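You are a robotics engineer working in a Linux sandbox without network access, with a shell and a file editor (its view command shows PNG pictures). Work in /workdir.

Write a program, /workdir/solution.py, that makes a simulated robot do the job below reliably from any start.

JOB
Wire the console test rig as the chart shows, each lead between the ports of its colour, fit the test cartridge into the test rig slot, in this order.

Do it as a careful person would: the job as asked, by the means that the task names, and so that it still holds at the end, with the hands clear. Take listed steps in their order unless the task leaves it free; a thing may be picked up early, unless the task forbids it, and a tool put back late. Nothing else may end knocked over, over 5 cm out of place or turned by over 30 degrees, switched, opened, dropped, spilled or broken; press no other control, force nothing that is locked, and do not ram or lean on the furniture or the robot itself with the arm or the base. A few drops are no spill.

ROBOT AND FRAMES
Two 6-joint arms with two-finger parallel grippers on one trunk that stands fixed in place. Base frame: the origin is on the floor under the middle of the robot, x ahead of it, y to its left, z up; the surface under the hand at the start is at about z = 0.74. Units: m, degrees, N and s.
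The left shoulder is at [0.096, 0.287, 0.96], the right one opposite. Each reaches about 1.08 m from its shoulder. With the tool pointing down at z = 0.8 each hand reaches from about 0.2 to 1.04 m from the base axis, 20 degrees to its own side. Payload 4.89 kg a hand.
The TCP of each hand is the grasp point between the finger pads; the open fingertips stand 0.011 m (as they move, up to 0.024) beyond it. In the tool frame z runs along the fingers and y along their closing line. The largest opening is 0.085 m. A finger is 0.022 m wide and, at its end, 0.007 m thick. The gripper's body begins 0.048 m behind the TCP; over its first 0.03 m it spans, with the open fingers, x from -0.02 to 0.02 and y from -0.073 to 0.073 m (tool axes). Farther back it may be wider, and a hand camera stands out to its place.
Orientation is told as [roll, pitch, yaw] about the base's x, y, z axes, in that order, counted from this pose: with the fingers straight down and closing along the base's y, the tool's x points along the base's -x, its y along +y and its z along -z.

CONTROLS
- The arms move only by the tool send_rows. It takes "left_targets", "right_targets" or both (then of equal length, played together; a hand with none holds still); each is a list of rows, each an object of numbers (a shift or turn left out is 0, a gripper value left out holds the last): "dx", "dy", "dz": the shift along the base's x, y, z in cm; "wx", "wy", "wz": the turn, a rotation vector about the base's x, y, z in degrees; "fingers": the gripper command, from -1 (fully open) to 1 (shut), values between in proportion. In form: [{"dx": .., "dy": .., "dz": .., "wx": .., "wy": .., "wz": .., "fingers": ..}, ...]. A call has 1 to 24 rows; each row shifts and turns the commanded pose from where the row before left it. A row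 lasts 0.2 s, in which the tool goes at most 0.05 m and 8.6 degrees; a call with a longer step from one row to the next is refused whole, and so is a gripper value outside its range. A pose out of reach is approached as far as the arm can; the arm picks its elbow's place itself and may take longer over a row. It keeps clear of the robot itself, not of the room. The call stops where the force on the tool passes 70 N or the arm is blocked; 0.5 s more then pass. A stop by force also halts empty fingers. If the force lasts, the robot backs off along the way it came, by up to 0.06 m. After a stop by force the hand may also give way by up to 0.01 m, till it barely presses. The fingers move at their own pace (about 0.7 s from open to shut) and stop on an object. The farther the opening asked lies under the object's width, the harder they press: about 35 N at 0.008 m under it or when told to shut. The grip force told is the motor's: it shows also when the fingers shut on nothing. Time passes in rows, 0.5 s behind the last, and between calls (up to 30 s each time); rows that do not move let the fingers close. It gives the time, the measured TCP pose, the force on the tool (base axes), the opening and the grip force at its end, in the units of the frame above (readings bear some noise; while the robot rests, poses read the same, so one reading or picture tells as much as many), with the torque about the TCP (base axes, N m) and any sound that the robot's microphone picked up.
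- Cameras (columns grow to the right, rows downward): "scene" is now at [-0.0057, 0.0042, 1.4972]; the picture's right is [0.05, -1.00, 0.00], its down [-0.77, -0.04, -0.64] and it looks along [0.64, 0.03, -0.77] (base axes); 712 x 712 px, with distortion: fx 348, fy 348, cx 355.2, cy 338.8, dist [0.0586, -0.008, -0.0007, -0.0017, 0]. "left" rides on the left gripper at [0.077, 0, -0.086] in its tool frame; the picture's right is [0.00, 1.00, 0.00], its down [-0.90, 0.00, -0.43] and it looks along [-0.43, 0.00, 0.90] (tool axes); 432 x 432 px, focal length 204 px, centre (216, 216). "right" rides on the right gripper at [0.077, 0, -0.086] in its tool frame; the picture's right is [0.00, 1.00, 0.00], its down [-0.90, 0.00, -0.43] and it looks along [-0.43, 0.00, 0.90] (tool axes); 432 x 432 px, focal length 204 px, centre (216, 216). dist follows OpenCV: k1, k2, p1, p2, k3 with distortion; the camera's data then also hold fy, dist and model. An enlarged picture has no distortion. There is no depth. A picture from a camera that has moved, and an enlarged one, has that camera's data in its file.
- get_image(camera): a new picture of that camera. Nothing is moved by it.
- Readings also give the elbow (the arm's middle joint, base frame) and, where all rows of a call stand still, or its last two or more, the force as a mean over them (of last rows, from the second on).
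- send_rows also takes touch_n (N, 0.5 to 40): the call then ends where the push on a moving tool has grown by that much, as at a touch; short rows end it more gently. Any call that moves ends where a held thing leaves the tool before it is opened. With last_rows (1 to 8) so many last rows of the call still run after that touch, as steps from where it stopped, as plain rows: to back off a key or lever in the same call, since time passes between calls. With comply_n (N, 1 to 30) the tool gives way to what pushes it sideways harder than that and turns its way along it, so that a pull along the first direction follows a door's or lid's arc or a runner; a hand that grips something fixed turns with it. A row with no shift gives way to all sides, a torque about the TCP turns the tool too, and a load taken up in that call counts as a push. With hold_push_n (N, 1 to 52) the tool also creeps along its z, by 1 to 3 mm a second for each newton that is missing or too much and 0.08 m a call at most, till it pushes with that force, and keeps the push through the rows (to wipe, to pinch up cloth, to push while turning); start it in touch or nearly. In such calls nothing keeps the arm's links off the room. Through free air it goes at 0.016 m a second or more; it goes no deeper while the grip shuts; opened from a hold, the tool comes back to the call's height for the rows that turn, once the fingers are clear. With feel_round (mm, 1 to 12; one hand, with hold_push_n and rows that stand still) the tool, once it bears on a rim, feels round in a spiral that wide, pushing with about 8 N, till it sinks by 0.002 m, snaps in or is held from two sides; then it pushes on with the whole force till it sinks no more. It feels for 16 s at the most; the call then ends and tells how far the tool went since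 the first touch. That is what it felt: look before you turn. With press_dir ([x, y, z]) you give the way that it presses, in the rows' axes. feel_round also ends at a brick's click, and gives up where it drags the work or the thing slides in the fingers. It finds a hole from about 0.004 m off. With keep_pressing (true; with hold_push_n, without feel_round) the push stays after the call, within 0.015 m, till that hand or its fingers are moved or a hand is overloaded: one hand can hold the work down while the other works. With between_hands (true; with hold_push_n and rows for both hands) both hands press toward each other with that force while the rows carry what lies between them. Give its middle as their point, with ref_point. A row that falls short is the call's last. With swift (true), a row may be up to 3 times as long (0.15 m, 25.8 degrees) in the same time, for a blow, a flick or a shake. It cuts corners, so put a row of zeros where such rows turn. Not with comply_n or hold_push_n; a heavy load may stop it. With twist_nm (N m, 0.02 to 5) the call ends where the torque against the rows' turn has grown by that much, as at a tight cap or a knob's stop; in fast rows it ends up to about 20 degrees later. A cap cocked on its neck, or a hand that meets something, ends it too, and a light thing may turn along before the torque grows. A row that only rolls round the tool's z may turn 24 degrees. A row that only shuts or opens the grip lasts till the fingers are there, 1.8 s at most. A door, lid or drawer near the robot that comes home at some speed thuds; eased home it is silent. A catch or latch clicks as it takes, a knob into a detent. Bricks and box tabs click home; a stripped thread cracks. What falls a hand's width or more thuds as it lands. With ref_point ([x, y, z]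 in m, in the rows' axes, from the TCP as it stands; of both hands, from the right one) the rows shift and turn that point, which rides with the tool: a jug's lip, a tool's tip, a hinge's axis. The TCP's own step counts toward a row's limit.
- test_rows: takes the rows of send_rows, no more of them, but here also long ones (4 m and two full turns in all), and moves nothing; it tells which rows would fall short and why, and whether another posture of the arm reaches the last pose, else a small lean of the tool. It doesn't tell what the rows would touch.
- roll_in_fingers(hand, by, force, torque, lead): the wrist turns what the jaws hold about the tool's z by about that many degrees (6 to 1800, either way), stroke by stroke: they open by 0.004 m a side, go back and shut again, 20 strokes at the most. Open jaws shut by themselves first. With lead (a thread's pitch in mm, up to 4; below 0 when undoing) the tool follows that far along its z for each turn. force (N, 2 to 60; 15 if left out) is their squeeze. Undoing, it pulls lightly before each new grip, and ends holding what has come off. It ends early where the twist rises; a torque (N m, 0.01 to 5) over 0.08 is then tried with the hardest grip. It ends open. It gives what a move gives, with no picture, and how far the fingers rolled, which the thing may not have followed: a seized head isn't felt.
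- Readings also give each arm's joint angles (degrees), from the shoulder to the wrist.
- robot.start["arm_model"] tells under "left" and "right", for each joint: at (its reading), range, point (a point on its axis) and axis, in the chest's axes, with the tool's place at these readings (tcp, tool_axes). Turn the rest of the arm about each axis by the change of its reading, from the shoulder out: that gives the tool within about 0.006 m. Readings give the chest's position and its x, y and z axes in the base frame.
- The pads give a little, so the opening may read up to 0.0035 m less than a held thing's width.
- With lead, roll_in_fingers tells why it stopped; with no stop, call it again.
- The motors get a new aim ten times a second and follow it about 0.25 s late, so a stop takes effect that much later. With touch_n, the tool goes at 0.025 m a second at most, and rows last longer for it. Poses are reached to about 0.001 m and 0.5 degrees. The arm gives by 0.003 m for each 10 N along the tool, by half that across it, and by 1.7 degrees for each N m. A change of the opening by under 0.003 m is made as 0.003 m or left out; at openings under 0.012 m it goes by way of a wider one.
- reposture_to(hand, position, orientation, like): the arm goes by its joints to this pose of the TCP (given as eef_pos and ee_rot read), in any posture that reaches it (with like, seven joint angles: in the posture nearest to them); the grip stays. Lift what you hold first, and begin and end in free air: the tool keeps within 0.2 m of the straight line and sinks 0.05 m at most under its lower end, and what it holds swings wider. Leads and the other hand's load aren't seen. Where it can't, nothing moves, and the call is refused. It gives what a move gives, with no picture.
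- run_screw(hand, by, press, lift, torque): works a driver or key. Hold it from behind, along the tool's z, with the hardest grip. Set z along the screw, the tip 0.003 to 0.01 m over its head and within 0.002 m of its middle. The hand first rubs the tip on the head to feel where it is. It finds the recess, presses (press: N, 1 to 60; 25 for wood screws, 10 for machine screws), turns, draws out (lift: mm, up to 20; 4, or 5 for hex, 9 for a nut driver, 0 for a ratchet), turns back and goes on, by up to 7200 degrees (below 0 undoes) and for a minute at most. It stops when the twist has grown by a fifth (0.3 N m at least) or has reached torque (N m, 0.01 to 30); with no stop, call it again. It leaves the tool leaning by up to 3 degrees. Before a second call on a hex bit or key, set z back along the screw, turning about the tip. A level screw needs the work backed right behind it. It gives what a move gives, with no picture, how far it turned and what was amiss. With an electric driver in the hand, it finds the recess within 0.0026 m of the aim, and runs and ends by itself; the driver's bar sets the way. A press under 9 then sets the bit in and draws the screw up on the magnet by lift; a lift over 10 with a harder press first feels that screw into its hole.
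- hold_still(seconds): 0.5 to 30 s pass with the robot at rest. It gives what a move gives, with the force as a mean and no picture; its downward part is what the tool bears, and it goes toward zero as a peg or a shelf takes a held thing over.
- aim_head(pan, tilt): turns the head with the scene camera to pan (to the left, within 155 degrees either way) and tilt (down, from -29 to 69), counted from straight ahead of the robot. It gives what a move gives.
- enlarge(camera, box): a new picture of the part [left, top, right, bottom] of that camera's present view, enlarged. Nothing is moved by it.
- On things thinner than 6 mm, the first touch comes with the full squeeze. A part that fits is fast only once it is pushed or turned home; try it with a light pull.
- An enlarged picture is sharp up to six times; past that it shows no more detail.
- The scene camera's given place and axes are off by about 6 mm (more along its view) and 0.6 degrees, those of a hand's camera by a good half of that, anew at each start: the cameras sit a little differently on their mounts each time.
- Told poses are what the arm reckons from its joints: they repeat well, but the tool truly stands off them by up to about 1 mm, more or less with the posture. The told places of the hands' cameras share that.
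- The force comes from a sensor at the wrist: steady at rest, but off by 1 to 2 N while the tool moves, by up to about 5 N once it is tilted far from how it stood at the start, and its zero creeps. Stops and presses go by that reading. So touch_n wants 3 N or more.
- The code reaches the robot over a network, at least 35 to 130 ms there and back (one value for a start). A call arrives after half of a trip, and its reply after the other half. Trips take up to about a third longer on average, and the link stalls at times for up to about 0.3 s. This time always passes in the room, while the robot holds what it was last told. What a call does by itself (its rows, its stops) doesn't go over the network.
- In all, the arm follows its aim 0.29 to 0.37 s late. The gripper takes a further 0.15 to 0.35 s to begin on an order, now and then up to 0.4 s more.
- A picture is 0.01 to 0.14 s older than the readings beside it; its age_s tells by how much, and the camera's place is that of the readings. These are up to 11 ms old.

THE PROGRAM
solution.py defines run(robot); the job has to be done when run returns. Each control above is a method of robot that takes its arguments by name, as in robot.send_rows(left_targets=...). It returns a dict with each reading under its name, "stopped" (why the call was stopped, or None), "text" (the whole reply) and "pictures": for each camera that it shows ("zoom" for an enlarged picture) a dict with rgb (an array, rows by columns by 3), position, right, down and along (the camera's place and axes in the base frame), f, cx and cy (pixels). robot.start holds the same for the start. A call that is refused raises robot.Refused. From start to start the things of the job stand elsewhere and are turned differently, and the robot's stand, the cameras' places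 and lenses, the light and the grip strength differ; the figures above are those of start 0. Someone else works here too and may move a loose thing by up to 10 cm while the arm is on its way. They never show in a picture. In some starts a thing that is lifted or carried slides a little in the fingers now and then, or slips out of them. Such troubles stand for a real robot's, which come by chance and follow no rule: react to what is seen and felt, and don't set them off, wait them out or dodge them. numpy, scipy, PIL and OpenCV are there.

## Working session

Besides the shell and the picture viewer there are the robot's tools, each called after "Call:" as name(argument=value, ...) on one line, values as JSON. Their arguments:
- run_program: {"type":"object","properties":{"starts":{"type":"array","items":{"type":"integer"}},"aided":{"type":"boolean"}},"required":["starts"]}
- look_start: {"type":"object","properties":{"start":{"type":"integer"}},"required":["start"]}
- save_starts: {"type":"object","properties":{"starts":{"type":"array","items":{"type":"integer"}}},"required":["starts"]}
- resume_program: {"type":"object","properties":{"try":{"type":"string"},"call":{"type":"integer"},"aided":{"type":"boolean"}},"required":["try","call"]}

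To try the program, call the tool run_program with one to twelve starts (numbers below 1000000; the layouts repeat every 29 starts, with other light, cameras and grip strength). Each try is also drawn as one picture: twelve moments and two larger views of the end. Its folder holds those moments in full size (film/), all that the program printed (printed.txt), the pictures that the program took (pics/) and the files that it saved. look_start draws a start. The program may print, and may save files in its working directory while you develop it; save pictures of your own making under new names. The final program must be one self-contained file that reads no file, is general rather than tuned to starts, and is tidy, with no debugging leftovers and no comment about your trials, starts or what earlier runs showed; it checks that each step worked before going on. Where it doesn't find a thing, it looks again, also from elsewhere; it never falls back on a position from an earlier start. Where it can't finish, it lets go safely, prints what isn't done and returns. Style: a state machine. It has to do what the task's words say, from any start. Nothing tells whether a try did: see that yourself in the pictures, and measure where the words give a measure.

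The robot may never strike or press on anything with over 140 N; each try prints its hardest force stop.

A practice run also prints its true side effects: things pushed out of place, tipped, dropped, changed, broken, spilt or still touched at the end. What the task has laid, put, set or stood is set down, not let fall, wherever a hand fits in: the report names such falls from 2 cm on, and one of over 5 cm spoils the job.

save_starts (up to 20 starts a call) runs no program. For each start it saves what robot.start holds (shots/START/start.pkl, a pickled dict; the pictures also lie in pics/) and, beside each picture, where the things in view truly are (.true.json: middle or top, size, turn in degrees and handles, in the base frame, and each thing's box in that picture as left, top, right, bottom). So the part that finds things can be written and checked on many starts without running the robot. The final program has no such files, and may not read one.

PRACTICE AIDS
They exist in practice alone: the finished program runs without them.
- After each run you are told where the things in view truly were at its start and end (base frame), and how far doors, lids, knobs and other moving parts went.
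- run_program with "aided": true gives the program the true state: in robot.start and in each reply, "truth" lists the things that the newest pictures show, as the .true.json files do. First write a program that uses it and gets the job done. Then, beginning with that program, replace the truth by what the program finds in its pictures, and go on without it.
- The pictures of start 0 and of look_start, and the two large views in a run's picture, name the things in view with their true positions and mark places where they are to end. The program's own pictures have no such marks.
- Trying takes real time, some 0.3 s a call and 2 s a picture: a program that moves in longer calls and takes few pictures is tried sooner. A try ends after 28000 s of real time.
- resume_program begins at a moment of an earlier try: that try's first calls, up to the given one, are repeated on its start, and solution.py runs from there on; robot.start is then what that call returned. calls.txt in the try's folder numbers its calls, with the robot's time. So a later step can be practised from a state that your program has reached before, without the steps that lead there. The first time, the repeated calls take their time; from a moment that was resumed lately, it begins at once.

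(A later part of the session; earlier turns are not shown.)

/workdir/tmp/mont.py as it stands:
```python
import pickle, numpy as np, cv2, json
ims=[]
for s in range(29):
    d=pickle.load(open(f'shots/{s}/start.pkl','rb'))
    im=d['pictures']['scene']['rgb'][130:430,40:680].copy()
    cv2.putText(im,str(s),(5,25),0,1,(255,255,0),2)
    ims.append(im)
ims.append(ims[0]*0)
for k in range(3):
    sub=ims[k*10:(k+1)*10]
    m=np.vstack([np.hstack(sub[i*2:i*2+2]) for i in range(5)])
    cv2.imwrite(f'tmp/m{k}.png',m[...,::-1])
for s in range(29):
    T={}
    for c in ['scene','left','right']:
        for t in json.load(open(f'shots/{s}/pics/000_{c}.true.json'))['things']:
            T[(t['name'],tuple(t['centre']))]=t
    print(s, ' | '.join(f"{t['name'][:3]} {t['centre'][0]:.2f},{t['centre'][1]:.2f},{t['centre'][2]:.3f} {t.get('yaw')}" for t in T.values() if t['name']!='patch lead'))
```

Call:
run_program(starts=[52,58,63,67,72,80,86,92,97,101,111,115], aided=true)

```text
start 52: the program ran to its end; ended at 520 s after 282 calls; force stops 0; side effects: none; picture: runs/020_start52/film.png
truly, at the start (base frame, m): patch lead middle [0.629, 0.539, 0.743]; power plug middle [0.724, 0.552, 0.746], turned -95.0 degrees; power plug middle [0.72, 0.51, 0.746], turned -95.0 degrees; patch lead middle [0.644, 0.597, 0.743]; phono plug middle [0.735, 0.625, 0.746], turned -86.0 degrees; phono plug middle [0.738, 0.583, 0.746], turned -86.0 degrees; patch lead middle [0.987, 0.521, 0.743]; phono plug middle [1.079, 0.497, 0.746], turned -117.0 degrees; phono plug middle [1.059, 0.459, 0.746], turned -117.0 degrees; patch lead middle [0.582, -0.49, 0.743]; phono plug middle [0.657, -0.431, 0.746], turned -64.0 degrees; phono plug middle [0.675, -0.468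, 0.746], turned -64.0 degrees; patch lead middle [0.664, -0.543, 0.743]; monitor plug middle [0.759, -0.519, 0.746], turned -88.0 degrees; monitor plug middle [0.76, -0.561, 0.746], turned -88.0 degrees; test cartridge middle [0.783, 0.414, 0.785], turned 3.0 degrees
truly, at the end (base frame, m): patch lead middle [0.658, 0.267, 0.762]; power plug middle [0.744, 0.317, 0.784], turned -87.0 degrees; power plug middle [0.748, 0.225, 0.784], turned -88.0 degrees; patch lead middle [0.682, -0.014, 0.763]; phono plug middle [0.755, 0.075, 0.784], turned -87.0 degrees; phono plug middle [0.764, -0.097, 0.784], turned -88.0 degrees; patch lead middle [0.674, 0.07, 0.775]; phono plug middle [0.751, 0.165, 0.784], turned -86.0 degrees; phono plug middle [0.759, -0.007, 0.784], turned -88.0 degrees; patch lead middle [0.681, 0.04, 0.772]; phono plug middle [0.761, -0.052, 0.784], turned -89.0 degrees; phono plug middle [0.753, 0.12, 0.783], turned 93.0 degrees; patch lead middle [0.731, -0.193, 0.761]; monitor plug middle [0.774, -0.264, 0.784], turned -88.0 degrees; monitor plug middle [0.769, -0.151, 0.784], turned -88.0 degrees; test cartridge middle [0.82, 0.154, 0.847], turned -87.0 degrees
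Done: the rig is wired and the cartridge is fitted.
{'survey': 1, 'find_plug': 10, 'sight_plug': 10, 'take_plug': 10, 'push_plug': 10, 'find_cartridge': 1}

start 58: the program ran to its end; ended at 577 s after 328 calls; force stops 0; side effects: none; picture: runs/020_start58/film.png
truly, at the start (base frame, m): patch lead middle [0.655, 0.533, 0.743]; power plug middle [0.749, 0.554, 0.746], turned -90.0 degrees; power plug middle [0.749, 0.512, 0.746], turned -90.0 degrees; patch lead middle [0.656, 0.601, 0.743]; phono plug middle [0.748, 0.622, 0.746], turned -90.0 degrees; phono plug middle [0.748, 0.58, 0.746], turned -90.0 degrees; patch lead middle [0.795, 0.581, 0.746]; phono plug middle [0.848, 0.573, 0.746], turned -125.0 degrees; phono plug middle [0.824, 0.539, 0.746], turned -125.0 degrees; patch lead middle [0.583, -0.475, 0.743]; phono plug middle [0.659, -0.417, 0.746], turned -65.0 degrees; phono plug middle [0.677, -0.455, 0.746], turned -65.0 degrees; patch lead middle [0.756, -0.552, 0.743]; monitor plug middle [0.84, -0.502, 0.746], turned -72.0 degrees; monitor plug middle [0.854, -0.542, 0.746], turned -72.0 degrees; test cartridge middle [0.818, 0.417, 0.785], turned -1.0 degrees
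truly, at the end (base frame, m): patch lead middle [0.685, 0.278, 0.762]; power plug middle [0.774, 0.323, 0.783], turned -91.0 degrees; power plug middle [0.773, 0.231, 0.784], turned -91.0 degrees; patch lead middle [0.717, 0.004, 0.764]; phono plug middle [0.769, -0.092, 0.784], turned -90.0 degrees; phono plug middle [0.771, 0.081, 0.784], turned -92.0 degrees; patch lead middle [0.734, 0.112, 0.785]; phono plug middle [0.77, -0.002, 0.784], turned -93.0 degrees; phono plug middle [0.772, 0.17, 0.784], turned -90.0 degrees; patch lead middle [0.698, 0.041, 0.803]; phono plug middle [0.769, -0.047, 0.784], turned -91.0 degrees; phono plug middle [0.771, 0.125, 0.784], turned -91.0 degrees; patch lead middle [0.679, -0.196, 0.779]; monitor plug middle [0.769, -0.259, 0.784], turned -91.0 degrees; monitor plug middle [0.771, -0.146, 0.784], turned 90.0 degrees; test cartridge middle [0.841, 0.155, 0.847], turned -91.0 degrees
Done: the rig is wired and the cartridge is fitted.
{'survey': 1, 'find_plug': 12, 'sight_plug': 11, 'take_plug': 11, 'push_plug': 11, 'put_down': 1, 'unplug': 1, 'find_cartridge': 1}

start 63: the program ran to its end; ended at 477 s after 279 calls; force stops 0; side effects: none; picture: runs/020_start63/film.png
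truly, at the start (base frame, m): patch lead middle [0.498, 0.421, 0.743]; power plug middle [0.566, 0.489, 0.746], turned -58.0 degrees; power plug middle [0.588, 0.453, 0.746], turned -58.0 degrees; patch lead middle [0.456, 0.551, 0.743]; phono plug middle [0.548, 0.572, 0.746], turned -90.0 degrees; phono plug middle [0.548, 0.53, 0.746], turned -90.0 degrees; patch lead middle [0.671, 0.418, 0.743]; phono plug middle [0.753, 0.437, 0.746], turned -71.0 degrees; phono plug middle [0.767, 0.398, 0.746], turned -71.0 degrees; patch lead middle [0.402, -0.518, 0.743]; phono plug middle [0.491, -0.484, 0.746], turned -82.0 degrees; phono plug middle [0.498, -0.529, 0.747], turned -83.0 degrees; patch lead middle [0.54, -0.535, 0.743]; monitor plug middle [0.636, -0.519, 0.746], turned -92.0 degrees; monitor plug middle [0.634, -0.561, 0.746], turned -92.0 degrees; test cartridge middle [0.587, 0.363, 0.785], turned 0.0 degrees
truly, at the end (base frame, m): patch lead middle [0.455, 0.222, 0.763]; power plug middle [0.543, 0.268, 0.784], turned -90.0 degrees; power plug middle [0.543, 0.176, 0.784], turned -90.0 degrees; patch lead middle [0.464, -0.061, 0.763]; phono plug middle [0.542, 0.025, 0.784], turned -89.0 degrees; phono plug middle [0.542, -0.147, 0.784], turned -91.0 degrees; patch lead middle [0.463, 0.037, 0.775]; phono plug middle [0.543, 0.116, 0.784], turned -89.0 degrees; phono plug middle [0.542, -0.057, 0.784], turned -91.0 degrees; patch lead middle [0.462, -0.012, 0.772]; phono plug middle [0.542, -0.102, 0.783], turned -91.0 degrees; phono plug middle [0.542, 0.071, 0.783], turned 94.0 degrees; patch lead middle [0.504, -0.242, 0.762]; monitor plug middle [0.544, -0.314, 0.784], turned -90.0 degrees; monitor plug middle [0.544, -0.201, 0.784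], turned -90.0 degrees; test cartridge middle [0.611, 0.101, 0.847], turned -90.0 degrees
Done: the rig is wired and the cartridge is fitted.
{'survey': 1, 'find_plug': 10, 'sight_plug': 10, 'take_plug': 10, 'push_plug': 10, 'find_cartridge': 1}

start 67: the program ran to its end; ended at 544 s after 313 calls; force stops 0; side effects: none; picture: runs/020_start67/film.png
truly, at the start (base frame, m): patch lead middle [0.518, 0.452, 0.745]; power plug middle [0.608, 0.483, 0.746], turned -86.0 degrees; power plug middle [0.611, 0.441, 0.746], turned -86.0 degrees; patch lead middle [0.444, 0.469, 0.743]; phono plug middle [0.539, 0.475, 0.746], turned -99.0 degrees; phono plug middle [0.533, 0.434, 0.746], turned -99.0 degrees; patch lead middle [0.791, 0.382, 0.743]; phono plug middle [0.873, 0.411, 0.746], turned -69.0 degrees; phono plug middle [0.888, 0.372, 0.746], turned -69.0 degrees; patch lead middle [0.527, -0.549, 0.743]; phono plug middle [0.622, -0.538, 0.746], turned -96.0 degrees; phono plug middle [0.617, -0.58, 0.746], turned -97.0 degrees; patch lead middle [0.587, -0.578, 0.744]; monitor plug middle [0.685, -0.586, 0.746], turned -108.0 degrees; monitor plug middle [0.672, -0.626, 0.746], turned -107.0 degrees; test cartridge middle [0.663, 0.334, 0.785], turned -6.0 degrees
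truly, at the end (base frame, m): patch lead middle [0.533, 0.204, 0.774]; power plug middle [0.61, 0.244, 0.783], turned -104.0 degrees; power plug middle [0.601, 0.153, 0.784], turned -96.0 degrees; patch lead middle [0.501, -0.065, 0.774]; phono plug middle [0.567, -0.168, 0.784], turned -98.0 degrees; phono plug middle [0.585, 0.004, 0.783], turned 86.0 degrees; patch lead middle [0.516, 0.013, 0.776]; phono plug middle [0.576, -0.078, 0.784], turned -97.0 degrees; phono plug middle [0.594, 0.093, 0.784], turned -95.0 degrees; patch lead middle [0.499, -0.033, 0.784]; phono plug middle [0.571, -0.124, 0.784], turned -96.0 degrees; phono plug middle [0.589, 0.048, 0.784], turned 86.0 degrees; patch lead middle [0.519, -0.258, 0.762]; monitor plug middle [0.551, -0.335, 0.784], turned -96.0 degrees; monitor plug middle [0.563, -0.222, 0.784], turned -97.0 degrees; test cartridge middle [0.661, 0.071, 0.847], turned -97.0 degrees
Done: the rig is wired and the cartridge is fitted.
{'survey': 1, 'find_plug': 13, 'sight_plug': 11, 'take_plug': 11, 'push_plug': 10, 'put_down': 1, 'find_cartridge': 1}

start 72: the program ran to its end; ended at 526 s after 302 calls; force stops 0; side effects: none; picture: runs/020_start72/film.png
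truly, at the start (base frame, m): patch lead middle [0.52, 0.381, 0.743]; power plug middle [0.598, 0.435, 0.746], turned -68.0 degrees; power plug middle [0.614, 0.396, 0.746], turned -68.0 degrees; patch lead middle [0.494, 0.511, 0.743]; phono plug middle [0.588, 0.526, 0.746], turned -94.0 degrees; phono plug middle [0.585, 0.484, 0.746], turned -94.0 degrees; patch lead middle [0.756, 0.505, 0.743]; phono plug middle [0.85, 0.491, 0.746], turned -111.0 degrees; phono plug middle [0.836, 0.452, 0.746], turned -111.0 degrees; patch lead middle [0.542, -0.585, 0.743]; phono plug middle [0.628, -0.542, 0.746], turned -76.0 degrees; phono plug middle [0.638, -0.583, 0.746], turned -76.0 degrees; patch lead middle [0.64, -0.541, 0.743]; monitor plug middle [0.727, -0.586, 0.746], turned -105.0 degrees; test cartridge middle [0.619, 0.318, 0.785], turned 2.0 degrees; test rig slot middle [0.651, 0.056, 0.823], turned -88.0 degrees
truly, at the end (base frame, m): patch lead middle [0.551, 0.195, 0.768]; power plug middle [0.581, 0.13, 0.783], turned -89.0 degrees; power plug middle [0.578, 0.222, 0.784], turned -89.0 degrees; patch lead middle [0.52, -0.108, 0.774]; phono plug middle [0.589, -0.192, 0.784], turned -92.0 degrees; phono plug middle [0.585, -0.021, 0.784], turned -86.0 degrees; patch lead middle [0.505, -0.019, 0.767]; phono plug middle [0.582, 0.069, 0.784], turned -88.0 degrees; phono plug middle [0.587, -0.103, 0.784], turned -90.0 degrees; patch lead middle [0.506, -0.064, 0.762]; phono plug middle [0.583, 0.024, 0.783], turned -87.0 degrees; phono plug middle [0.588, -0.148, 0.784], turned -90.0 degrees; patch lead middle [0.504, -0.312, 0.782]; monitor plug middle [0.596, -0.36, 0.784], turned 90.0 degrees; monitor plug middle [0.593, -0.247, 0.784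], turned -88.0 degrees; test cartridge middle [0.651, 0.056, 0.847], turned -88.0 degrees
Done: the rig is wired and the cartridge is fitted.
{'survey': 1, 'find_plug': 12, 'sight_plug': 11, 'take_plug': 11, 'push_plug': 10, 'put_down': 1, 'find_cartridge': 1}

start 80: the program ran to its end; ended at 540 s after 302 calls; force stops 0; side effects: none; picture: runs/020_start80/film.png
truly, at the start (base frame, m): patch lead middle [0.43, 0.463, 0.739]; power plug middle [0.522, 0.487, 0.746], turned -88.0 degrees; power plug middle [0.524, 0.446, 0.746], turned -88.0 degrees; patch lead middle [0.556, 0.551, 0.743]; phono plug middle [0.648, 0.572, 0.746], turned -90.0 degrees; phono plug middle [0.648, 0.53, 0.746], turned -90.0 degrees; patch lead middle [0.877, 0.43, 0.743]; phono plug middle [0.967, 0.46, 0.746], turned -84.0 degrees; phono plug middle [0.971, 0.419, 0.746], turned -84.0 degrees; patch lead middle [0.541, -0.513, 0.743]; phono plug middle [0.635, -0.496, 0.746], turned -92.0 degrees; phono plug middle [0.633, -0.538, 0.746], turned -92.0 degrees; patch lead middle [0.557, -0.593, 0.743]; monitor plug middle [0.652, -0.569, 0.746], turned -88.0 degrees; monitor plug middle [0.653, -0.611, 0.746], turned -88.0 degrees; test cartridge middle [0.678, 0.401, 0.785], turned 1.0 degrees
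truly, at the end (base frame, m): patch lead middle [0.548, 0.259, 0.762]; power plug middle [0.636, 0.306, 0.784], turned -89.0 degrees; power plug middle [0.637, 0.214, 0.783], turned -89.0 degrees; patch lead middle [0.56, -0.023, 0.764]; phono plug middle [0.638, 0.064, 0.784], turned -88.0 degrees; phono plug middle [0.64, -0.109, 0.784], turned -91.0 degrees; patch lead middle [0.558, 0.061, 0.77]; phono plug middle [0.637, 0.154, 0.784], turned -88.0 degrees; phono plug middle [0.639, -0.019, 0.784], turned -90.0 degrees; patch lead middle [0.561, 0.03, 0.773]; phono plug middle [0.639, -0.064, 0.784], turned -91.0 degrees; phono plug middle [0.638, 0.109, 0.783], turned 95.0 degrees; patch lead middle [0.553, -0.215, 0.778]; monitor plug middle [0.644, -0.276, 0.784], turned -90.0 degrees; monitor plug middle [0.643, -0.163, 0.784], turned 91.0 degrees; test cartridge middle [0.706, 0.14, 0.847], turned -90.0 degrees
Done: the rig is wired and the cartridge is fitted.
{'survey': 1, 'find_plug': 11, 'sight_plug': 10, 'take_plug': 10, 'push_plug': 11, 'unplug': 1, 'find_cartridge': 1}

start 86: the program ran to its end; ended at 523 s after 292 calls; force stops 0; side effects: none; picture: runs/020_start86/film.png
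truly, at the start (base frame, m): patch lead middle [0.55, 0.623, 0.741]; power plug middle [0.641, 0.592, 0.746], turned -118.0 degrees; power plug middle [0.619, 0.557, 0.746], turned -122.0 degrees; patch lead middle [0.642, 0.65, 0.743]; phono plug middle [0.734, 0.674, 0.746], turned -88.0 degrees; phono plug middle [0.736, 0.632, 0.746], turned -88.0 degrees; patch lead middle [0.963, 0.57, 0.743]; phono plug middle [1.053, 0.601, 0.746], turned -84.0 degrees; phono plug middle [1.058, 0.559, 0.746], turned -84.0 degrees; patch lead middle [0.579, -0.422, 0.743]; phono plug middle [0.662, -0.373, 0.746], turned -72.0 degrees; phono plug middle [0.675, -0.413, 0.746], turned -72.0 degrees; patch lead middle [0.765, -0.445, 0.743]; monitor plug middle [0.858, -0.413, 0.746], turned -83.0 degrees; monitor plug middle [0.863, -0.454, 0.746], turned -83.0 degrees; test cartridge middle [0.792, 0.497, 0.785], turned -1.0 degrees
truly, at the end (base frame, m): patch lead middle [0.659, 0.357, 0.762]; power plug middle [0.748, 0.402, 0.783], turned -91.0 degrees; power plug middle [0.747, 0.31, 0.784], turned -90.0 degrees; patch lead middle [0.666, 0.075, 0.762]; phono plug middle [0.745, 0.16, 0.784], turned -90.0 degrees; phono plug middle [0.743, -0.012, 0.784], turned -92.0 degrees; patch lead middle [0.665, 0.165, 0.766]; phono plug middle [0.746, 0.25, 0.784], turned -90.0 degrees; phono plug middle [0.744, 0.078, 0.783], turned -92.0 degrees; patch lead middle [0.711, 0.118, 0.777]; phono plug middle [0.744, 0.032, 0.783], turned -91.0 degrees; phono plug middle [0.745, 0.205, 0.784], turned -93.0 degrees; patch lead middle [0.674, -0.107, 0.775]; monitor plug middle [0.744, -0.18, 0.784], turned -91.0 degrees; monitor plug middle [0.745, -0.067, 0.784], turned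 -91.0 degrees; test cartridge middle [0.815, 0.235, 0.847], turned -91.0 degrees
Done: the rig is wired and the cartridge is fitted.
{'survey': 1, 'find_plug': 10, 'sight_plug': 10, 'take_plug': 10, 'push_plug': 11, 'find_cartridge': 1}

start 92: the program ran to its end; ended at 520 s after 290 calls; force stops 0; side effects: none; picture: runs/020_start92/film.png
truly, at the start (base frame, m): patch lead middle [0.498, 0.421, 0.743]; power plug middle [0.566, 0.489, 0.746], turned -58.0 degrees; power plug middle [0.588, 0.453, 0.746], turned -58.0 degrees; patch lead middle [0.456, 0.551, 0.743]; phono plug middle [0.548, 0.572, 0.746], turned -90.0 degrees; phono plug middle [0.548, 0.53, 0.746], turned -90.0 degrees; patch lead middle [0.671, 0.418, 0.743]; phono plug middle [0.753, 0.437, 0.746], turned -71.0 degrees; phono plug middle [0.767, 0.398, 0.746], turned -71.0 degrees; patch lead middle [0.402, -0.518, 0.743]; phono plug middle [0.491, -0.484, 0.746], turned -82.0 degrees; phono plug middle [0.498, -0.529, 0.747], turned -83.0 degrees; patch lead middle [0.54, -0.535, 0.743]; monitor plug middle [0.636, -0.519, 0.746], turned -92.0 degrees; monitor plug middle [0.634, -0.561, 0.746], turned -92.0 degrees; test cartridge middle [0.587, 0.363, 0.785], turned 0.0 degrees
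truly, at the end (base frame, m): patch lead middle [0.455, 0.222, 0.762]; power plug middle [0.543, 0.268, 0.784], turned -90.0 degrees; power plug middle [0.543, 0.176, 0.783], turned -90.0 degrees; patch lead middle [0.464, -0.06, 0.762]; phono plug middle [0.542, 0.026, 0.784], turned -89.0 degrees; phono plug middle [0.542, -0.147, 0.784], turned -91.0 degrees; patch lead middle [0.465, 0.036, 0.765]; phono plug middle [0.543, 0.116, 0.784], turned -89.0 degrees; phono plug middle [0.542, -0.057, 0.784], turned -91.0 degrees; patch lead middle [0.509, -0.017, 0.777]; phono plug middle [0.542, -0.102, 0.783], turned -90.0 degrees; phono plug middle [0.542, 0.071, 0.783], turned -93.0 degrees; patch lead middle [0.472, -0.244, 0.776]; monitor plug middle [0.544, -0.314, 0.784], turned -90.0 degrees; monitor plug middle [0.544, -0.201, 0.784], turned -90.0 degrees; test cartridge middle [0.611, 0.101, 0.847], turned -90.0 degrees
Done: the rig is wired and the cartridge is fitted.
{'survey': 1, 'find_plug': 10, 'sight_plug': 10, 'take_plug': 10, 'push_plug': 11, 'find_cartridge': 1}

start 97: the program ran to its end; ended at 510 s after 290 calls; force stops 0; side effects: none; picture: runs/020_start97/film.png
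truly, at the start (base frame, m): patch lead middle [0.603, 0.562, 0.743]; power plug middle [0.694, 0.596, 0.746], turned -87.0 degrees; power plug middle [0.696, 0.554, 0.746], turned -87.0 degrees; patch lead middle [0.45, 0.624, 0.743]; phono plug middle [0.545, 0.62, 0.746], turned -105.0 degrees; phono plug middle [0.534, 0.579, 0.746], turned -105.0 degrees; patch lead middle [0.759, 0.451, 0.751]; phono plug middle [0.84, 0.499, 0.746], turned -72.0 degrees; phono plug middle [0.853, 0.459, 0.746], turned -72.0 degrees; patch lead middle [0.489, -0.434, 0.743]; phono plug middle [0.583, -0.418, 0.746], turned -93.0 degrees; phono plug middle [0.581, -0.46, 0.746], turned -93.0 degrees; patch lead middle [0.579, -0.505, 0.743]; monitor plug middle [0.676, -0.492, 0.746], turned -95.0 degrees; monitor plug middle [0.672, -0.534, 0.746], turned -95.0 degrees; test cartridge middle [0.659, 0.431, 0.785], turned -4.0 degrees
truly, at the end (base frame, m): patch lead middle [0.517, 0.296, 0.763]; power plug middle [0.609, 0.34, 0.784], turned -95.0 degrees; power plug middle [0.602, 0.248, 0.784], turned -95.0 degrees; patch lead middle [0.506, 0.018, 0.763]; phono plug middle [0.59, 0.098, 0.784], turned -93.0 degrees; phono plug middle [0.577, -0.074, 0.784], turned -95.0 degrees; patch lead middle [0.511, 0.108, 0.768]; phono plug middle [0.597, 0.188, 0.784], turned -94.0 degrees; phono plug middle [0.584, 0.016, 0.784], turned -96.0 degrees; patch lead middle [0.507, 0.064, 0.764]; phono plug middle [0.594, 0.143, 0.783], turned -93.0 degrees; phono plug middle [0.581, -0.029, 0.784], turned -96.0 degrees; patch lead middle [0.482, -0.172, 0.777]; monitor plug middle [0.567, -0.241, 0.784], turned -95.0 degrees; monitor plug middle [0.576, -0.128, 0.784], turned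 86.0 degrees; test cartridge middle [0.665, 0.168, 0.847], turned -94.0 degrees
Done: the rig is wired and the cartridge is fitted.
{'survey': 1, 'find_plug': 10, 'sight_plug': 10, 'take_plug': 10, 'push_plug': 11, 'find_cartridge': 1}

start 101: the program ran to its end; ended at 501 s after 284 calls; force stops 0; side effects: none; picture: runs/020_start101/film.png
truly, at the start (base frame, m): patch lead middle [0.52, 0.381, 0.743]; power plug middle [0.598, 0.435, 0.746], turned -68.0 degrees; power plug middle [0.614, 0.396, 0.746], turned -68.0 degrees; patch lead middle [0.494, 0.511, 0.743]; phono plug middle [0.588, 0.526, 0.746], turned -94.0 degrees; phono plug middle [0.585, 0.484, 0.746], turned -94.0 degrees; patch lead middle [0.756, 0.505, 0.743]; phono plug middle [0.85, 0.491, 0.746], turned -111.0 degrees; phono plug middle [0.836, 0.452, 0.746], turned -111.0 degrees; patch lead middle [0.542, -0.585, 0.743]; phono plug middle [0.628, -0.542, 0.746], turned -76.0 degrees; phono plug middle [0.638, -0.583, 0.746], turned -76.0 degrees; patch lead middle [0.64, -0.541, 0.743]; monitor plug middle [0.727, -0.586, 0.746], turned -105.0 degrees; test cartridge middle [0.619, 0.318, 0.785], turned 2.0 degrees; test rig slot middle [0.651, 0.056, 0.823], turned -88.0 degrees
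truly, at the end (base frame, m): patch lead middle [0.491, 0.179, 0.768]; power plug middle [0.581, 0.13, 0.783], turned -88.0 degrees; power plug middle [0.578, 0.221, 0.783], turned 91.0 degrees; patch lead middle [0.519, -0.108, 0.775]; phono plug middle [0.589, -0.193, 0.784], turned -90.0 degrees; phono plug middle [0.585, -0.021, 0.784], turned -87.0 degrees; patch lead middle [0.505, -0.02, 0.766]; phono plug middle [0.582, 0.069, 0.784], turned -88.0 degrees; phono plug middle [0.587, -0.103, 0.784], turned -89.0 degrees; patch lead middle [0.506, -0.065, 0.762]; phono plug middle [0.583, 0.024, 0.783], turned -87.0 degrees; phono plug middle [0.588, -0.148, 0.784], turned -90.0 degrees; patch lead middle [0.504, -0.312, 0.779]; monitor plug middle [0.596, -0.36, 0.784], turned 91.0 degrees; monitor plug middle [0.593, -0.247, 0.784], turned -88.0 degrees; test cartridge middle [0.652, 0.056, 0.847], turned -88.0 degrees
Done: the rig is wired and the cartridge is fitted.
{'survey': 1, 'find_plug': 11, 'sight_plug': 10, 'take_plug': 10, 'push_plug': 10, 'find_cartridge': 1}

start 111: the program ran to its end; ended at 532 s after 302 calls; force stops 0; side effects: none; picture: runs/020_start111/film.png
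truly, at the start (base frame, m): patch lead middle [0.514, 0.382, 0.743]; power plug middle [0.607, 0.401, 0.746], turned -91.0 degrees; power plug middle [0.607, 0.359, 0.746], turned -91.0 degrees; patch lead middle [0.506, 0.451, 0.743]; phono plug middle [0.598, 0.472, 0.746], turned -90.0 degrees; phono plug middle [0.598, 0.43, 0.746], turned -90.0 degrees; patch lead middle [0.775, 0.351, 0.743]; phono plug middle [0.868, 0.363, 0.746], turned -92.0 degrees; phono plug middle [0.866, 0.321, 0.746], turned -92.0 degrees; patch lead middle [0.506, -0.58, 0.748]; phono plug middle [0.597, -0.576, 0.746], turned -95.0 degrees; phono plug middle [0.594, -0.618, 0.746], turned -95.0 degrees; patch lead middle [0.434, -0.587, 0.743]; monitor plug middle [0.529, -0.565, 0.746], turned -89.0 degrees; monitor plug middle [0.53, -0.607, 0.746], turned -89.0 degrees; test cartridge middle [0.663, 0.296, 0.785], turned -2.0 degrees
truly, at the end (base frame, m): patch lead middle [0.526, 0.159, 0.762]; power plug middle [0.616, 0.202, 0.784], turned -92.0 degrees; power plug middle [0.613, 0.11, 0.783], turned -92.0 degrees; patch lead middle [0.54, -0.124, 0.77]; phono plug middle [0.602, -0.212, 0.784], turned -94.0 degrees; phono plug middle [0.608, -0.04, 0.784], turned -90.0 degrees; patch lead middle [0.529, -0.032, 0.764]; phono plug middle [0.611, 0.05, 0.784], turned -91.0 degrees; phono plug middle [0.605, -0.122, 0.784], turned -93.0 degrees; patch lead middle [0.563, -0.064, 0.769]; phono plug middle [0.603, -0.168, 0.784], turned -92.0 degrees; phono plug middle [0.609, 0.006, 0.784], turned -94.0 degrees; patch lead middle [0.511, -0.32, 0.763]; monitor plug middle [0.602, -0.267, 0.784], turned -92.0 degrees; monitor plug middle [0.598, -0.379, 0.784], turned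 -92.0 degrees; test cartridge middle [0.679, 0.033, 0.847], turned -92.0 degrees
Done: the rig is wired and the cartridge is fitted.
{'survey': 1, 'find_plug': 12, 'sight_plug': 10, 'take_plug': 10, 'push_plug': 11, 'unplug': 1, 'find_cartridge': 1}

start 115: the program ran to its end; ended at 503 s after 284 calls; force stops 0; side effects: none; picture: runs/020_start115/film.png
truly, at the start (base frame, m): patch lead middle [0.55, 0.623, 0.741]; power plug middle [0.641, 0.592, 0.746], turned -118.0 degrees; power plug middle [0.619, 0.557, 0.746], turned -122.0 degrees; patch lead middle [0.642, 0.65, 0.743]; phono plug middle [0.734, 0.674, 0.746], turned -88.0 degrees; phono plug middle [0.736, 0.632, 0.746], turned -88.0 degrees; patch lead middle [0.963, 0.57, 0.743]; phono plug middle [1.053, 0.601, 0.746], turned -84.0 degrees; phono plug middle [1.058, 0.559, 0.746], turned -84.0 degrees; patch lead middle [0.579, -0.422, 0.743]; phono plug middle [0.662, -0.373, 0.746], turned -72.0 degrees; phono plug middle [0.675, -0.413, 0.746], turned -72.0 degrees; patch lead middle [0.765, -0.445, 0.743]; monitor plug middle [0.858, -0.413, 0.746], turned -83.0 degrees; monitor plug middle [0.863, -0.454, 0.746], turned -83.0 degrees; test cartridge middle [0.792, 0.497, 0.785], turned -1.0 degrees
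truly, at the end (base frame, m): patch lead middle [0.659, 0.357, 0.762]; power plug middle [0.748, 0.402, 0.783], turned -91.0 degrees; power plug middle [0.747, 0.31, 0.783], turned -90.0 degrees; patch lead middle [0.666, 0.075, 0.762]; phono plug middle [0.745, 0.16, 0.784], turned -90.0 degrees; phono plug middle [0.743, -0.012, 0.784], turned -92.0 degrees; patch lead middle [0.665, 0.164, 0.766]; phono plug middle [0.746, 0.25, 0.784], turned -90.0 degrees; phono plug middle [0.744, 0.078, 0.784], turned -92.0 degrees; patch lead middle [0.711, 0.119, 0.78]; phono plug middle [0.744, 0.032, 0.783], turned -91.0 degrees; phono plug middle [0.745, 0.205, 0.784], turned -93.0 degrees; patch lead middle [0.706, -0.107, 0.764]; monitor plug middle [0.744, -0.18, 0.784], turned -91.0 degrees; monitor plug middle [0.745, -0.067, 0.784], turned -91.0 degrees; test cartridge middle [0.815, 0.235, 0.847], turned -90.0 degrees
Done: the rig is wired and the cartridge is fitted.
{'survey': 1, 'find_plug': 10, 'sight_plug': 10, 'take_plug': 10, 'push_plug': 10, 'find_cartridge': 1}
```

```bash
cd /workdir; python3 dev/sum2.py 020 | python3 -c "
import sys,re
for l in sys.stdin:
    if l.startswith('--- 0'): print(l.strip()); continue
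    parts=[p for p in l.strip().split(' | ') if not re.fullmatch(r'(\w\w\w|---) F(2|\(.*?r0/24\)) >\S+ ok',p)]
    print('   ',' | '.join(parts)[:900])
"
```

```text
--- 020_start52
    247 --- [1.51.] [1.51.51.5] [1.51.51.5] [2.2.] | --- C:[0.0297,0.3938,0.7848]L ok
--- 020_start58
    yel F2 FLAT >-27L ok | 185 yel F0 F0^red F0 UNPLUG pop >-27L ok | 258 bla F(-120,443,y82,r0/24) >298R PUT_DOWN | 293 --- [1.1.5] [2.2.1.] [2.2.2.] [1.0.5] | --- C:[0.0297,0.3941,0.7855]L ok
--- 020_start63
    blu F(-147,-10,y102,r0/24) >-171R RIMFIT ok | 247 --- [1.1.] [2.2.2.] [1.52.1.5] [2.2.] | --- C:[0.0288,0.3932,0.7844]L ok
--- 020_start67
    blu F(-153,-16,y104,r0/24) >-171R[2.5,-2.4,p-1.9] RIMFIT ok |  76 red F2^bla |  79 bla F2^red |  81 red F2^bla STOP:the held thing left the tool; the comma W0.0137 >-117L[0.4,-5.3,p-9.2] NOFIT PUT_DOWN | red F(-79,-65,y-63,r0/20)^bla >-117L ok | 140 bla F0 F0 F2^red >207L ok | 279 --- [1.51.5] [2.2.2.] [2.2.1.5] [1.51.5] | 287 --- C:[0.0288,0.3939,0.7844]L MISS[0.0009_0.0003_0.0057] ok
--- 020_start72
    34 --- F2^whi | whi F2 PLOUGH8. >-72L ok | 230 bla F(-32,493,y73,r0/24) >298R PUT_DOWN | 265 --- [0.52.] [1.0.50.5] [1.1.-0.] [-1.0.5] | --- C:[0.029,0.3937,0.7846]L ok
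--- 020_start80
    142 whi F(-38,190,y60,r0/24) UNPLUG pop >-72L ok | 267 --- [1.1.] [1.1.51.] [1.51.51.5] [0.50.5] | --- C:[0.0292,0.3936,0.7843]L ok
--- 020_start86
     56 blu F(-125,-5,y96,r0/24) >-171R[-2.5,3.0,p7.3] MISS[-17.5__0.2_-0.2] >-171R ok | bla F3 >207L ok | 257 --- [1.51.5] [1.52.1.5] [1.52.2.] [1.1.] | --- C:[0.0293,0.3939,0.7848]L ok
--- 020_start92
     56 blu F(-137,-14,y101,r0/24) >-171R[-1.0,2.5,p6.2] MISS[-16.__-0.3_-0.8] >-171R[0.3,-0.5,p-2.6] ok | 257 --- [1.1.] [1.51.51.5] [1.1.51.] [1.0.5] | --- C:[0.029,0.3943,0.7849]L ok
--- 020_start97
    205 bla F2 >207L[-0.7,2.4,p6.9] RIMFIT MISS[-10.__-0.1__0.9] >207L ok | 257 --- [1.51.5] [1.1.51.5] [0.51.1.] [0.51.] | --- C:[0.0286,0.3941,0.7847]L ok
--- 020_start101
    34 --- F2^whi | whi F2 PLOUGH8. >-72L ok | 250 --- [1.1.5] [2.1.52.] [2.2.2.] [1.1.] | --- C:[0.0295,0.394,0.7846]L ok
--- 020_start111
    34 --- F2^whi |  58 whi F(-66,224,y85,r0/24) UNPLUG pop >-72L ok | 267 --- [2.2.] [2.52.2.] [2.1.51.] [0.51.] | --- C:[0.0294,0.3938,0.785]L ok
--- 020_start115
    185 yel F0 F(-76,202,y70,r0/24) >147R ok | 249 --- [1.51.5] [1.51.51.5] [1.51.51.5] [1.1.5] | --- C:[0.0287,0.3936,0.7844]L ok
```

```bash
cd /workdir && awk '$1>=74 && $1<=150' runs/020_start67/log.txt | cut -c1-230; echo; awk '$1>=258 && $1<=275' runs/020_start58/log.txt | cut -c1-230;  echo; awk '$1>=230 && $1<=245' runs/020_start72/log.txt | cut -c1-230; echo;  awk '$1>=56 && $1<=70' runs/020_start111/log.txt | cut -c1-230
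```

```text
 74 126.4 == release_plug blue right
 76 129.2 == choose_lead blue right
 76 129.2 == find_plug red right
 79 134.2 found ['(-0.097,0.478,0.7460 y-4 p0.0 s1.05) room 24/20', '(-0.095,0.521,0.7460 y-3 p0.0 s1.03) room 0/24'] black
 79 134.2 == choose_lead red left
 79 134.2 == find_plug black left
 81 135.8 found ['(-0.021,0.497,0.7460 y10 p0.0 s1.06) room 0/24', '(-0.028,0.538,0.7460 y10 p0.0 s1.05) room 0/24'] red
 81 135.8 == choose_lead black left
 81 135.8 == find_plug red left
 83 137.4 found ['(-0.097,0.478,0.7460 y-4 p0.0 s1.05) room 24/20', '(-0.095,0.521,0.7460 y-3 p0.0 s1.04) room 0/24'] black
 83 137.4 == sight_plug red left
 85 139.4 close (-0.095,0.520,0.7462 y-3 p0.5 s1.04) 1 1 err[0.7 1.2 0.1] dyaw -0.1 dpitch 0.5 (true 0)
 85 139.4 == take_plug red left
 87 141.7 settle [ 0.2 -0.6  1.3] [-0.1 -0.1 -0.4]
 89 149.3 STOP stopped in row 1 (left hand): the held thing left the tool; the commanded pose is now the measured one
 89 149.3 gripped err[0.7 1.2 0.1] dyaw -0.1 dpitch 0.5 (true 0) footing [ 0. 24.] off [0.1 0.1 0.6] w 0.0137 hold [-15.8   0.   21. ] 5.1
 89 149.3 == lay_lead red left
 92 161.3 == check_hold red left
 94 164.3 inhand moved [0. 0. 0.] p 0.0 (4.8) 0 0 err[ 0.4  0.1 -5.3] dyaw -3.0 dpitch -9.2 (true 14) w 0.0119 port -0.1168 1
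 94 164.3 == put_down red left
 98 171.9 == choose_lead red left
 98 171.9 == find_plug red left
100 174.9 found ['(-0.079,-0.065,0.7460 y-63 p0.0 s1.05) room 0/20'] black
100 174.9 == sight_plug red left
102 178.0 close (-0.079,-0.065,0.7460 y-63 p-4.4 s1.05) 1 1 err[ 0.1  0.6 -0.2] dyaw -0.6 dpitch -0.4 (true -4)
102 178.0 == take_plug red left
104 180.1 settle [-0.7 -0.1  0.1] [-0.   0.   0.1]
106 183.6 gripped err[ 0.1  0.6 -0.2] dyaw -0.6 dpitch -0.4 (true -4) footing [ 0. 20.] off [-0.2  0.1  5.2] w 0.0119 hold [-15.7   0.   25.6] 9.4
106 183.6 == lay_lead red left
109 194.2 == check_hold red left
111 197.2 inhand moved [ 0.6 -0.  -0. ] p -0.1 (0.9) 1 1 err[0.1 0.4 0.3] dyaw -0.2 dpitch -0.1 (true 1) w 0.0119 port -0.1168 1
111 197.2 == sight_port red left
113 200.3 port [0.6 0.1 0. ]
113 200.3 == push_plug red left
115 203.7 settle [-0.8  0.2 -0.6] [-0.1 -0.2  0. ]
117 208.1 heard snap
117 208.1 pushed  snap [-0.1 -0.2 -0.3] [-1.7  0.5 -0.8]
118 209.9 == release_plug red left
120 212.7 == choose_lead red left
120 212.7 == find_plug red left
122 215.4 found ['(-0.126,0.134,0.7460 y78 p0.0 s1.06) room 0/24'] None
122 215.4 == sight_plug red left
124 219.4 close (-0.126,0.134,0.7462 y78 p0.6 s1.06) 1 1 err[ 1.  -0.5  0.1] dyaw -0.5 dpitch 0.6 (true 0)
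124 219.4 == take_plug red left
126 221.5 settle [ 0.   0.5 -0.5] [-0.4  0.2 -0.1]
128 225.2 gripped err[ 1.  -0.5  0.1] dyaw -0.5 dpitch 0.6 (true 0) footing [ 0. 24.] off [ 0.1 -0.5  0.7] w 0.0122 hold [-16.3   0.   21.2] 5.2
128 225.2 == raise_plug red left
129 226.7 == check_hold red left
131 228.6 inhand moved [ 0.4 -0.   0. ] p 0.0 (5.2) 1 1 err[ 1.7 -1.9 -0. ] dyaw -4.9 dpitch 0.2 (true 5) w 0.0122 port 0.0564 -1.0
131 228.6 == sight_port red left
133 231.6 port [-0.1  0.1  0. ]
133 231.6 == push_plug red left
135 234.9 settle [-0.1 -0.5  0.7] [-0.2 -0.1  0.3]
137 239.7 heard snap
137 239.7 pushed  snap [ 1.4 -0.6 -0.1] [-0.7  0.  -1.2]
138 241.4 == release_plug red left
140 244.3 == choose_lead red left
140 244.3 == find_plug black left
142 247.4 found [] None
144 249.4 found [] None

258 454.9 == choose_lead black left
258 454.9 == find_plug black left
260 457.6 found ['(-0.120,0.443,0.7460 y82 p0.0 s1.05) room 0/24'] None
260 457.6 == sight_plug black left
262 461.7 close (-0.120,0.444,0.7465 y82 p1.4 s1.05) 1 1 err[ 0.7 -2.1  0.7] dyaw 0.2 dpitch 1.4 (true 0)
262 461.7 == take_plug black left
264 463.8 settle [ 0.2  0.4 -0.1] [-0.2 -0.3 -0.3]
266 467.4 gripped err[ 0.7 -2.1  0.7] dyaw 0.2 dpitch 1.4 (true 0) footing [ 0. 24.] off [ 0.8  0.3 -0. ] w 0.0124 hold [-15.4   0.   20.5] 5.3
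266 467.4 == raise_plug black left
267 468.9 == check_hold black left
269 471.2 inhand moved [ 0.9 -0.  -0.1] p -0.6 (4.1) 1 1 err[ 2.3  0.2 -0.1] dyaw 0.8 dpitch 0.1 (true 4) w 0.0124 port 0.2985 -1.0
269 471.2 == put_down black left
273 479.1 == choose_lead black left
273 479.1 == find_plug black left
275 482.4 found ['(-0.078,0.404,0.7460 y61 p0.0 s1.06) room 0/24'] None
275 482.4 == sight_plug black left

230 402.9 == choose_lead black left
230 402.9 == find_plug black left
232 405.6 found ['(-0.032,0.493,0.7460 y73 p0.0 s1.06) room 0/24'] None
232 405.6 == sight_plug black left
234 409.6 close (-0.034,0.492,0.7462 y73 p0.6 s1.06) 1 1 err[1.6 0.4 0.6] dyaw -0.1 dpitch 0.6 (true 0)
234 409.6 == take_plug black left
236 411.8 settle [-0.3 -1.3 -0.3] [-0.1  0.1 -0.4]
238 415.4 gripped err[1.6 0.4 0.6] dyaw -0.1 dpitch 0.6 (true 0) footing [ 0. 24.] off [0.7 0.5 0. ] w 0.012 hold [-15.3   0.   20.3] 4.8
238 415.4 == raise_plug black left
239 416.9 == check_hold black left
241 419.6 inhand moved [-0.  -0.  -0.2] p -0.8 (4.3) 1 1 err[1.8 0.6 0.1] dyaw 0.6 dpitch -0.7 (true 5) w 0.012 port 0.2985 -1.0
241 419.6 == put_down black left
245 427.8 == choose_lead black left
245 427.8 == find_plug black left

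 56  94.2 == release_plug white right
 58  97.5 == choose_lead white right
 58  97.5 == find_plug white right
 60 100.2 found ['(-0.066,0.224,0.7460 y85 p0.0 s1.06) room 0/24'] None
 60 100.2 == unplug white right
 64 108.9 heard pop
 64 108.9 == lay_lead white right
 67 120.3 == check_hold white right
 69 123.2 inhand moved [ 2.4 -0.   0.5] p 0.9 (5.8) 1 1 err[ 1.8 -0.1 -0.8] dyaw 1.2 dpitch -1.2 (true 7) w 0.012 port -0.0717 1
 69 123.2 == sight_port white right
```

```bash
cd /workdir && cat dev/mont.py; ls runs/020_start67/pics | grep png | sed -n 28,60p | tr '\n' ' '; grep -n "left the tool" -B3 -A12 runs/020_start67/calls.txt | cut -c1-200 | head -40
```

```text
import sys,glob,cv2,numpy as np,os
def mont(files,out,cols=3,size=432):
    ims=[]
    for f in files:
        im=cv2.imread(f); im=cv2.resize(im,(size,size),interpolation=cv2.INTER_AREA)
        cv2.putText(im,os.path.basename(f)[:-4],(3,15),0,0.5,(0,255,255),1); ims.append(im)
    while len(ims)%cols: ims.append(ims[0]*0)
    cv2.imwrite(out,np.vstack([np.hstack(ims[i:i+cols]) for i in range(0,len(ims),cols)]))
if __name__=='__main__':
    run=sorted(glob.glob(f'runs/{sys.argv[1]}*'))[-1]
    cols=int(sys.argv[2]); size=int(sys.argv[3])
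    fs=sorted(glob.glob(run+'/pics/*.png'),key=lambda f:int(os.path.basename(f).split('_')[0]))
    sel=[]
    for a in sys.argv[4:]:
        lo,hi=(map(int,a.split('-')) if '-' in a else (int(a),int(a)))
        sel+=[f for f in fs if lo<=int(os.path.basename(f).split('_')[0])<=hi]
    mont(sel,'tmp/a.png',cols,size); print(run,len(sel))
084_zoom.png 086_zoom.png 099_zoom.png 101_zoom.png 103_zoom.png 106_zoom.png 117_zoom.png 124_zoom.png 126_zoom.png 137_zoom.png 140_zoom.png 150_zoom.png 152_zoom.png 160_zoom.png 162_zoom.png 172_zoom.png 175_zoom.png 177_scene.png 178_zoom.png 179_scene.png 180_zoom.png 181_scene.png 182_zoom.png 184_zoom.png 186_zoom.png 197_zoom.png 199_zoom.png 209_zoom.png 211_zoom.png 219_zoom.png 221_zoom.png 232_zoom.png 234_zoom.png 
```

```bash
cd /workdir && python3 dev/mont.py 020_start67 3 500 84 86 99-106 117 124 172-175 184 >/dev/null; grep -n "zoom\|enlarge" runs/020_start67/calls.txt | sed -n 18,34p | cut -c1-120
```

```text
49:49 83.0 s enlarge
58:58 98.4 s enlarge
60:60 103.3 s enlarge
67:67 113.1 s enlarge
69:69 116.2 s enlarge
79:79 134.2 s enlarge
81:81 135.8 s enlarge
83:83 137.5 s enlarge
85:85 139.6 s enlarge
94:94 164.4 s enlarge
100:100 175.0 s enlarge
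102:102 178.1 s enlarge
111:111 197.2 s enlarge
113:113 200.4 s enlarge
122:122 215.5 s enlarge
124:124 219.4 s enlarge
131:131 228.6 s enlarge
```

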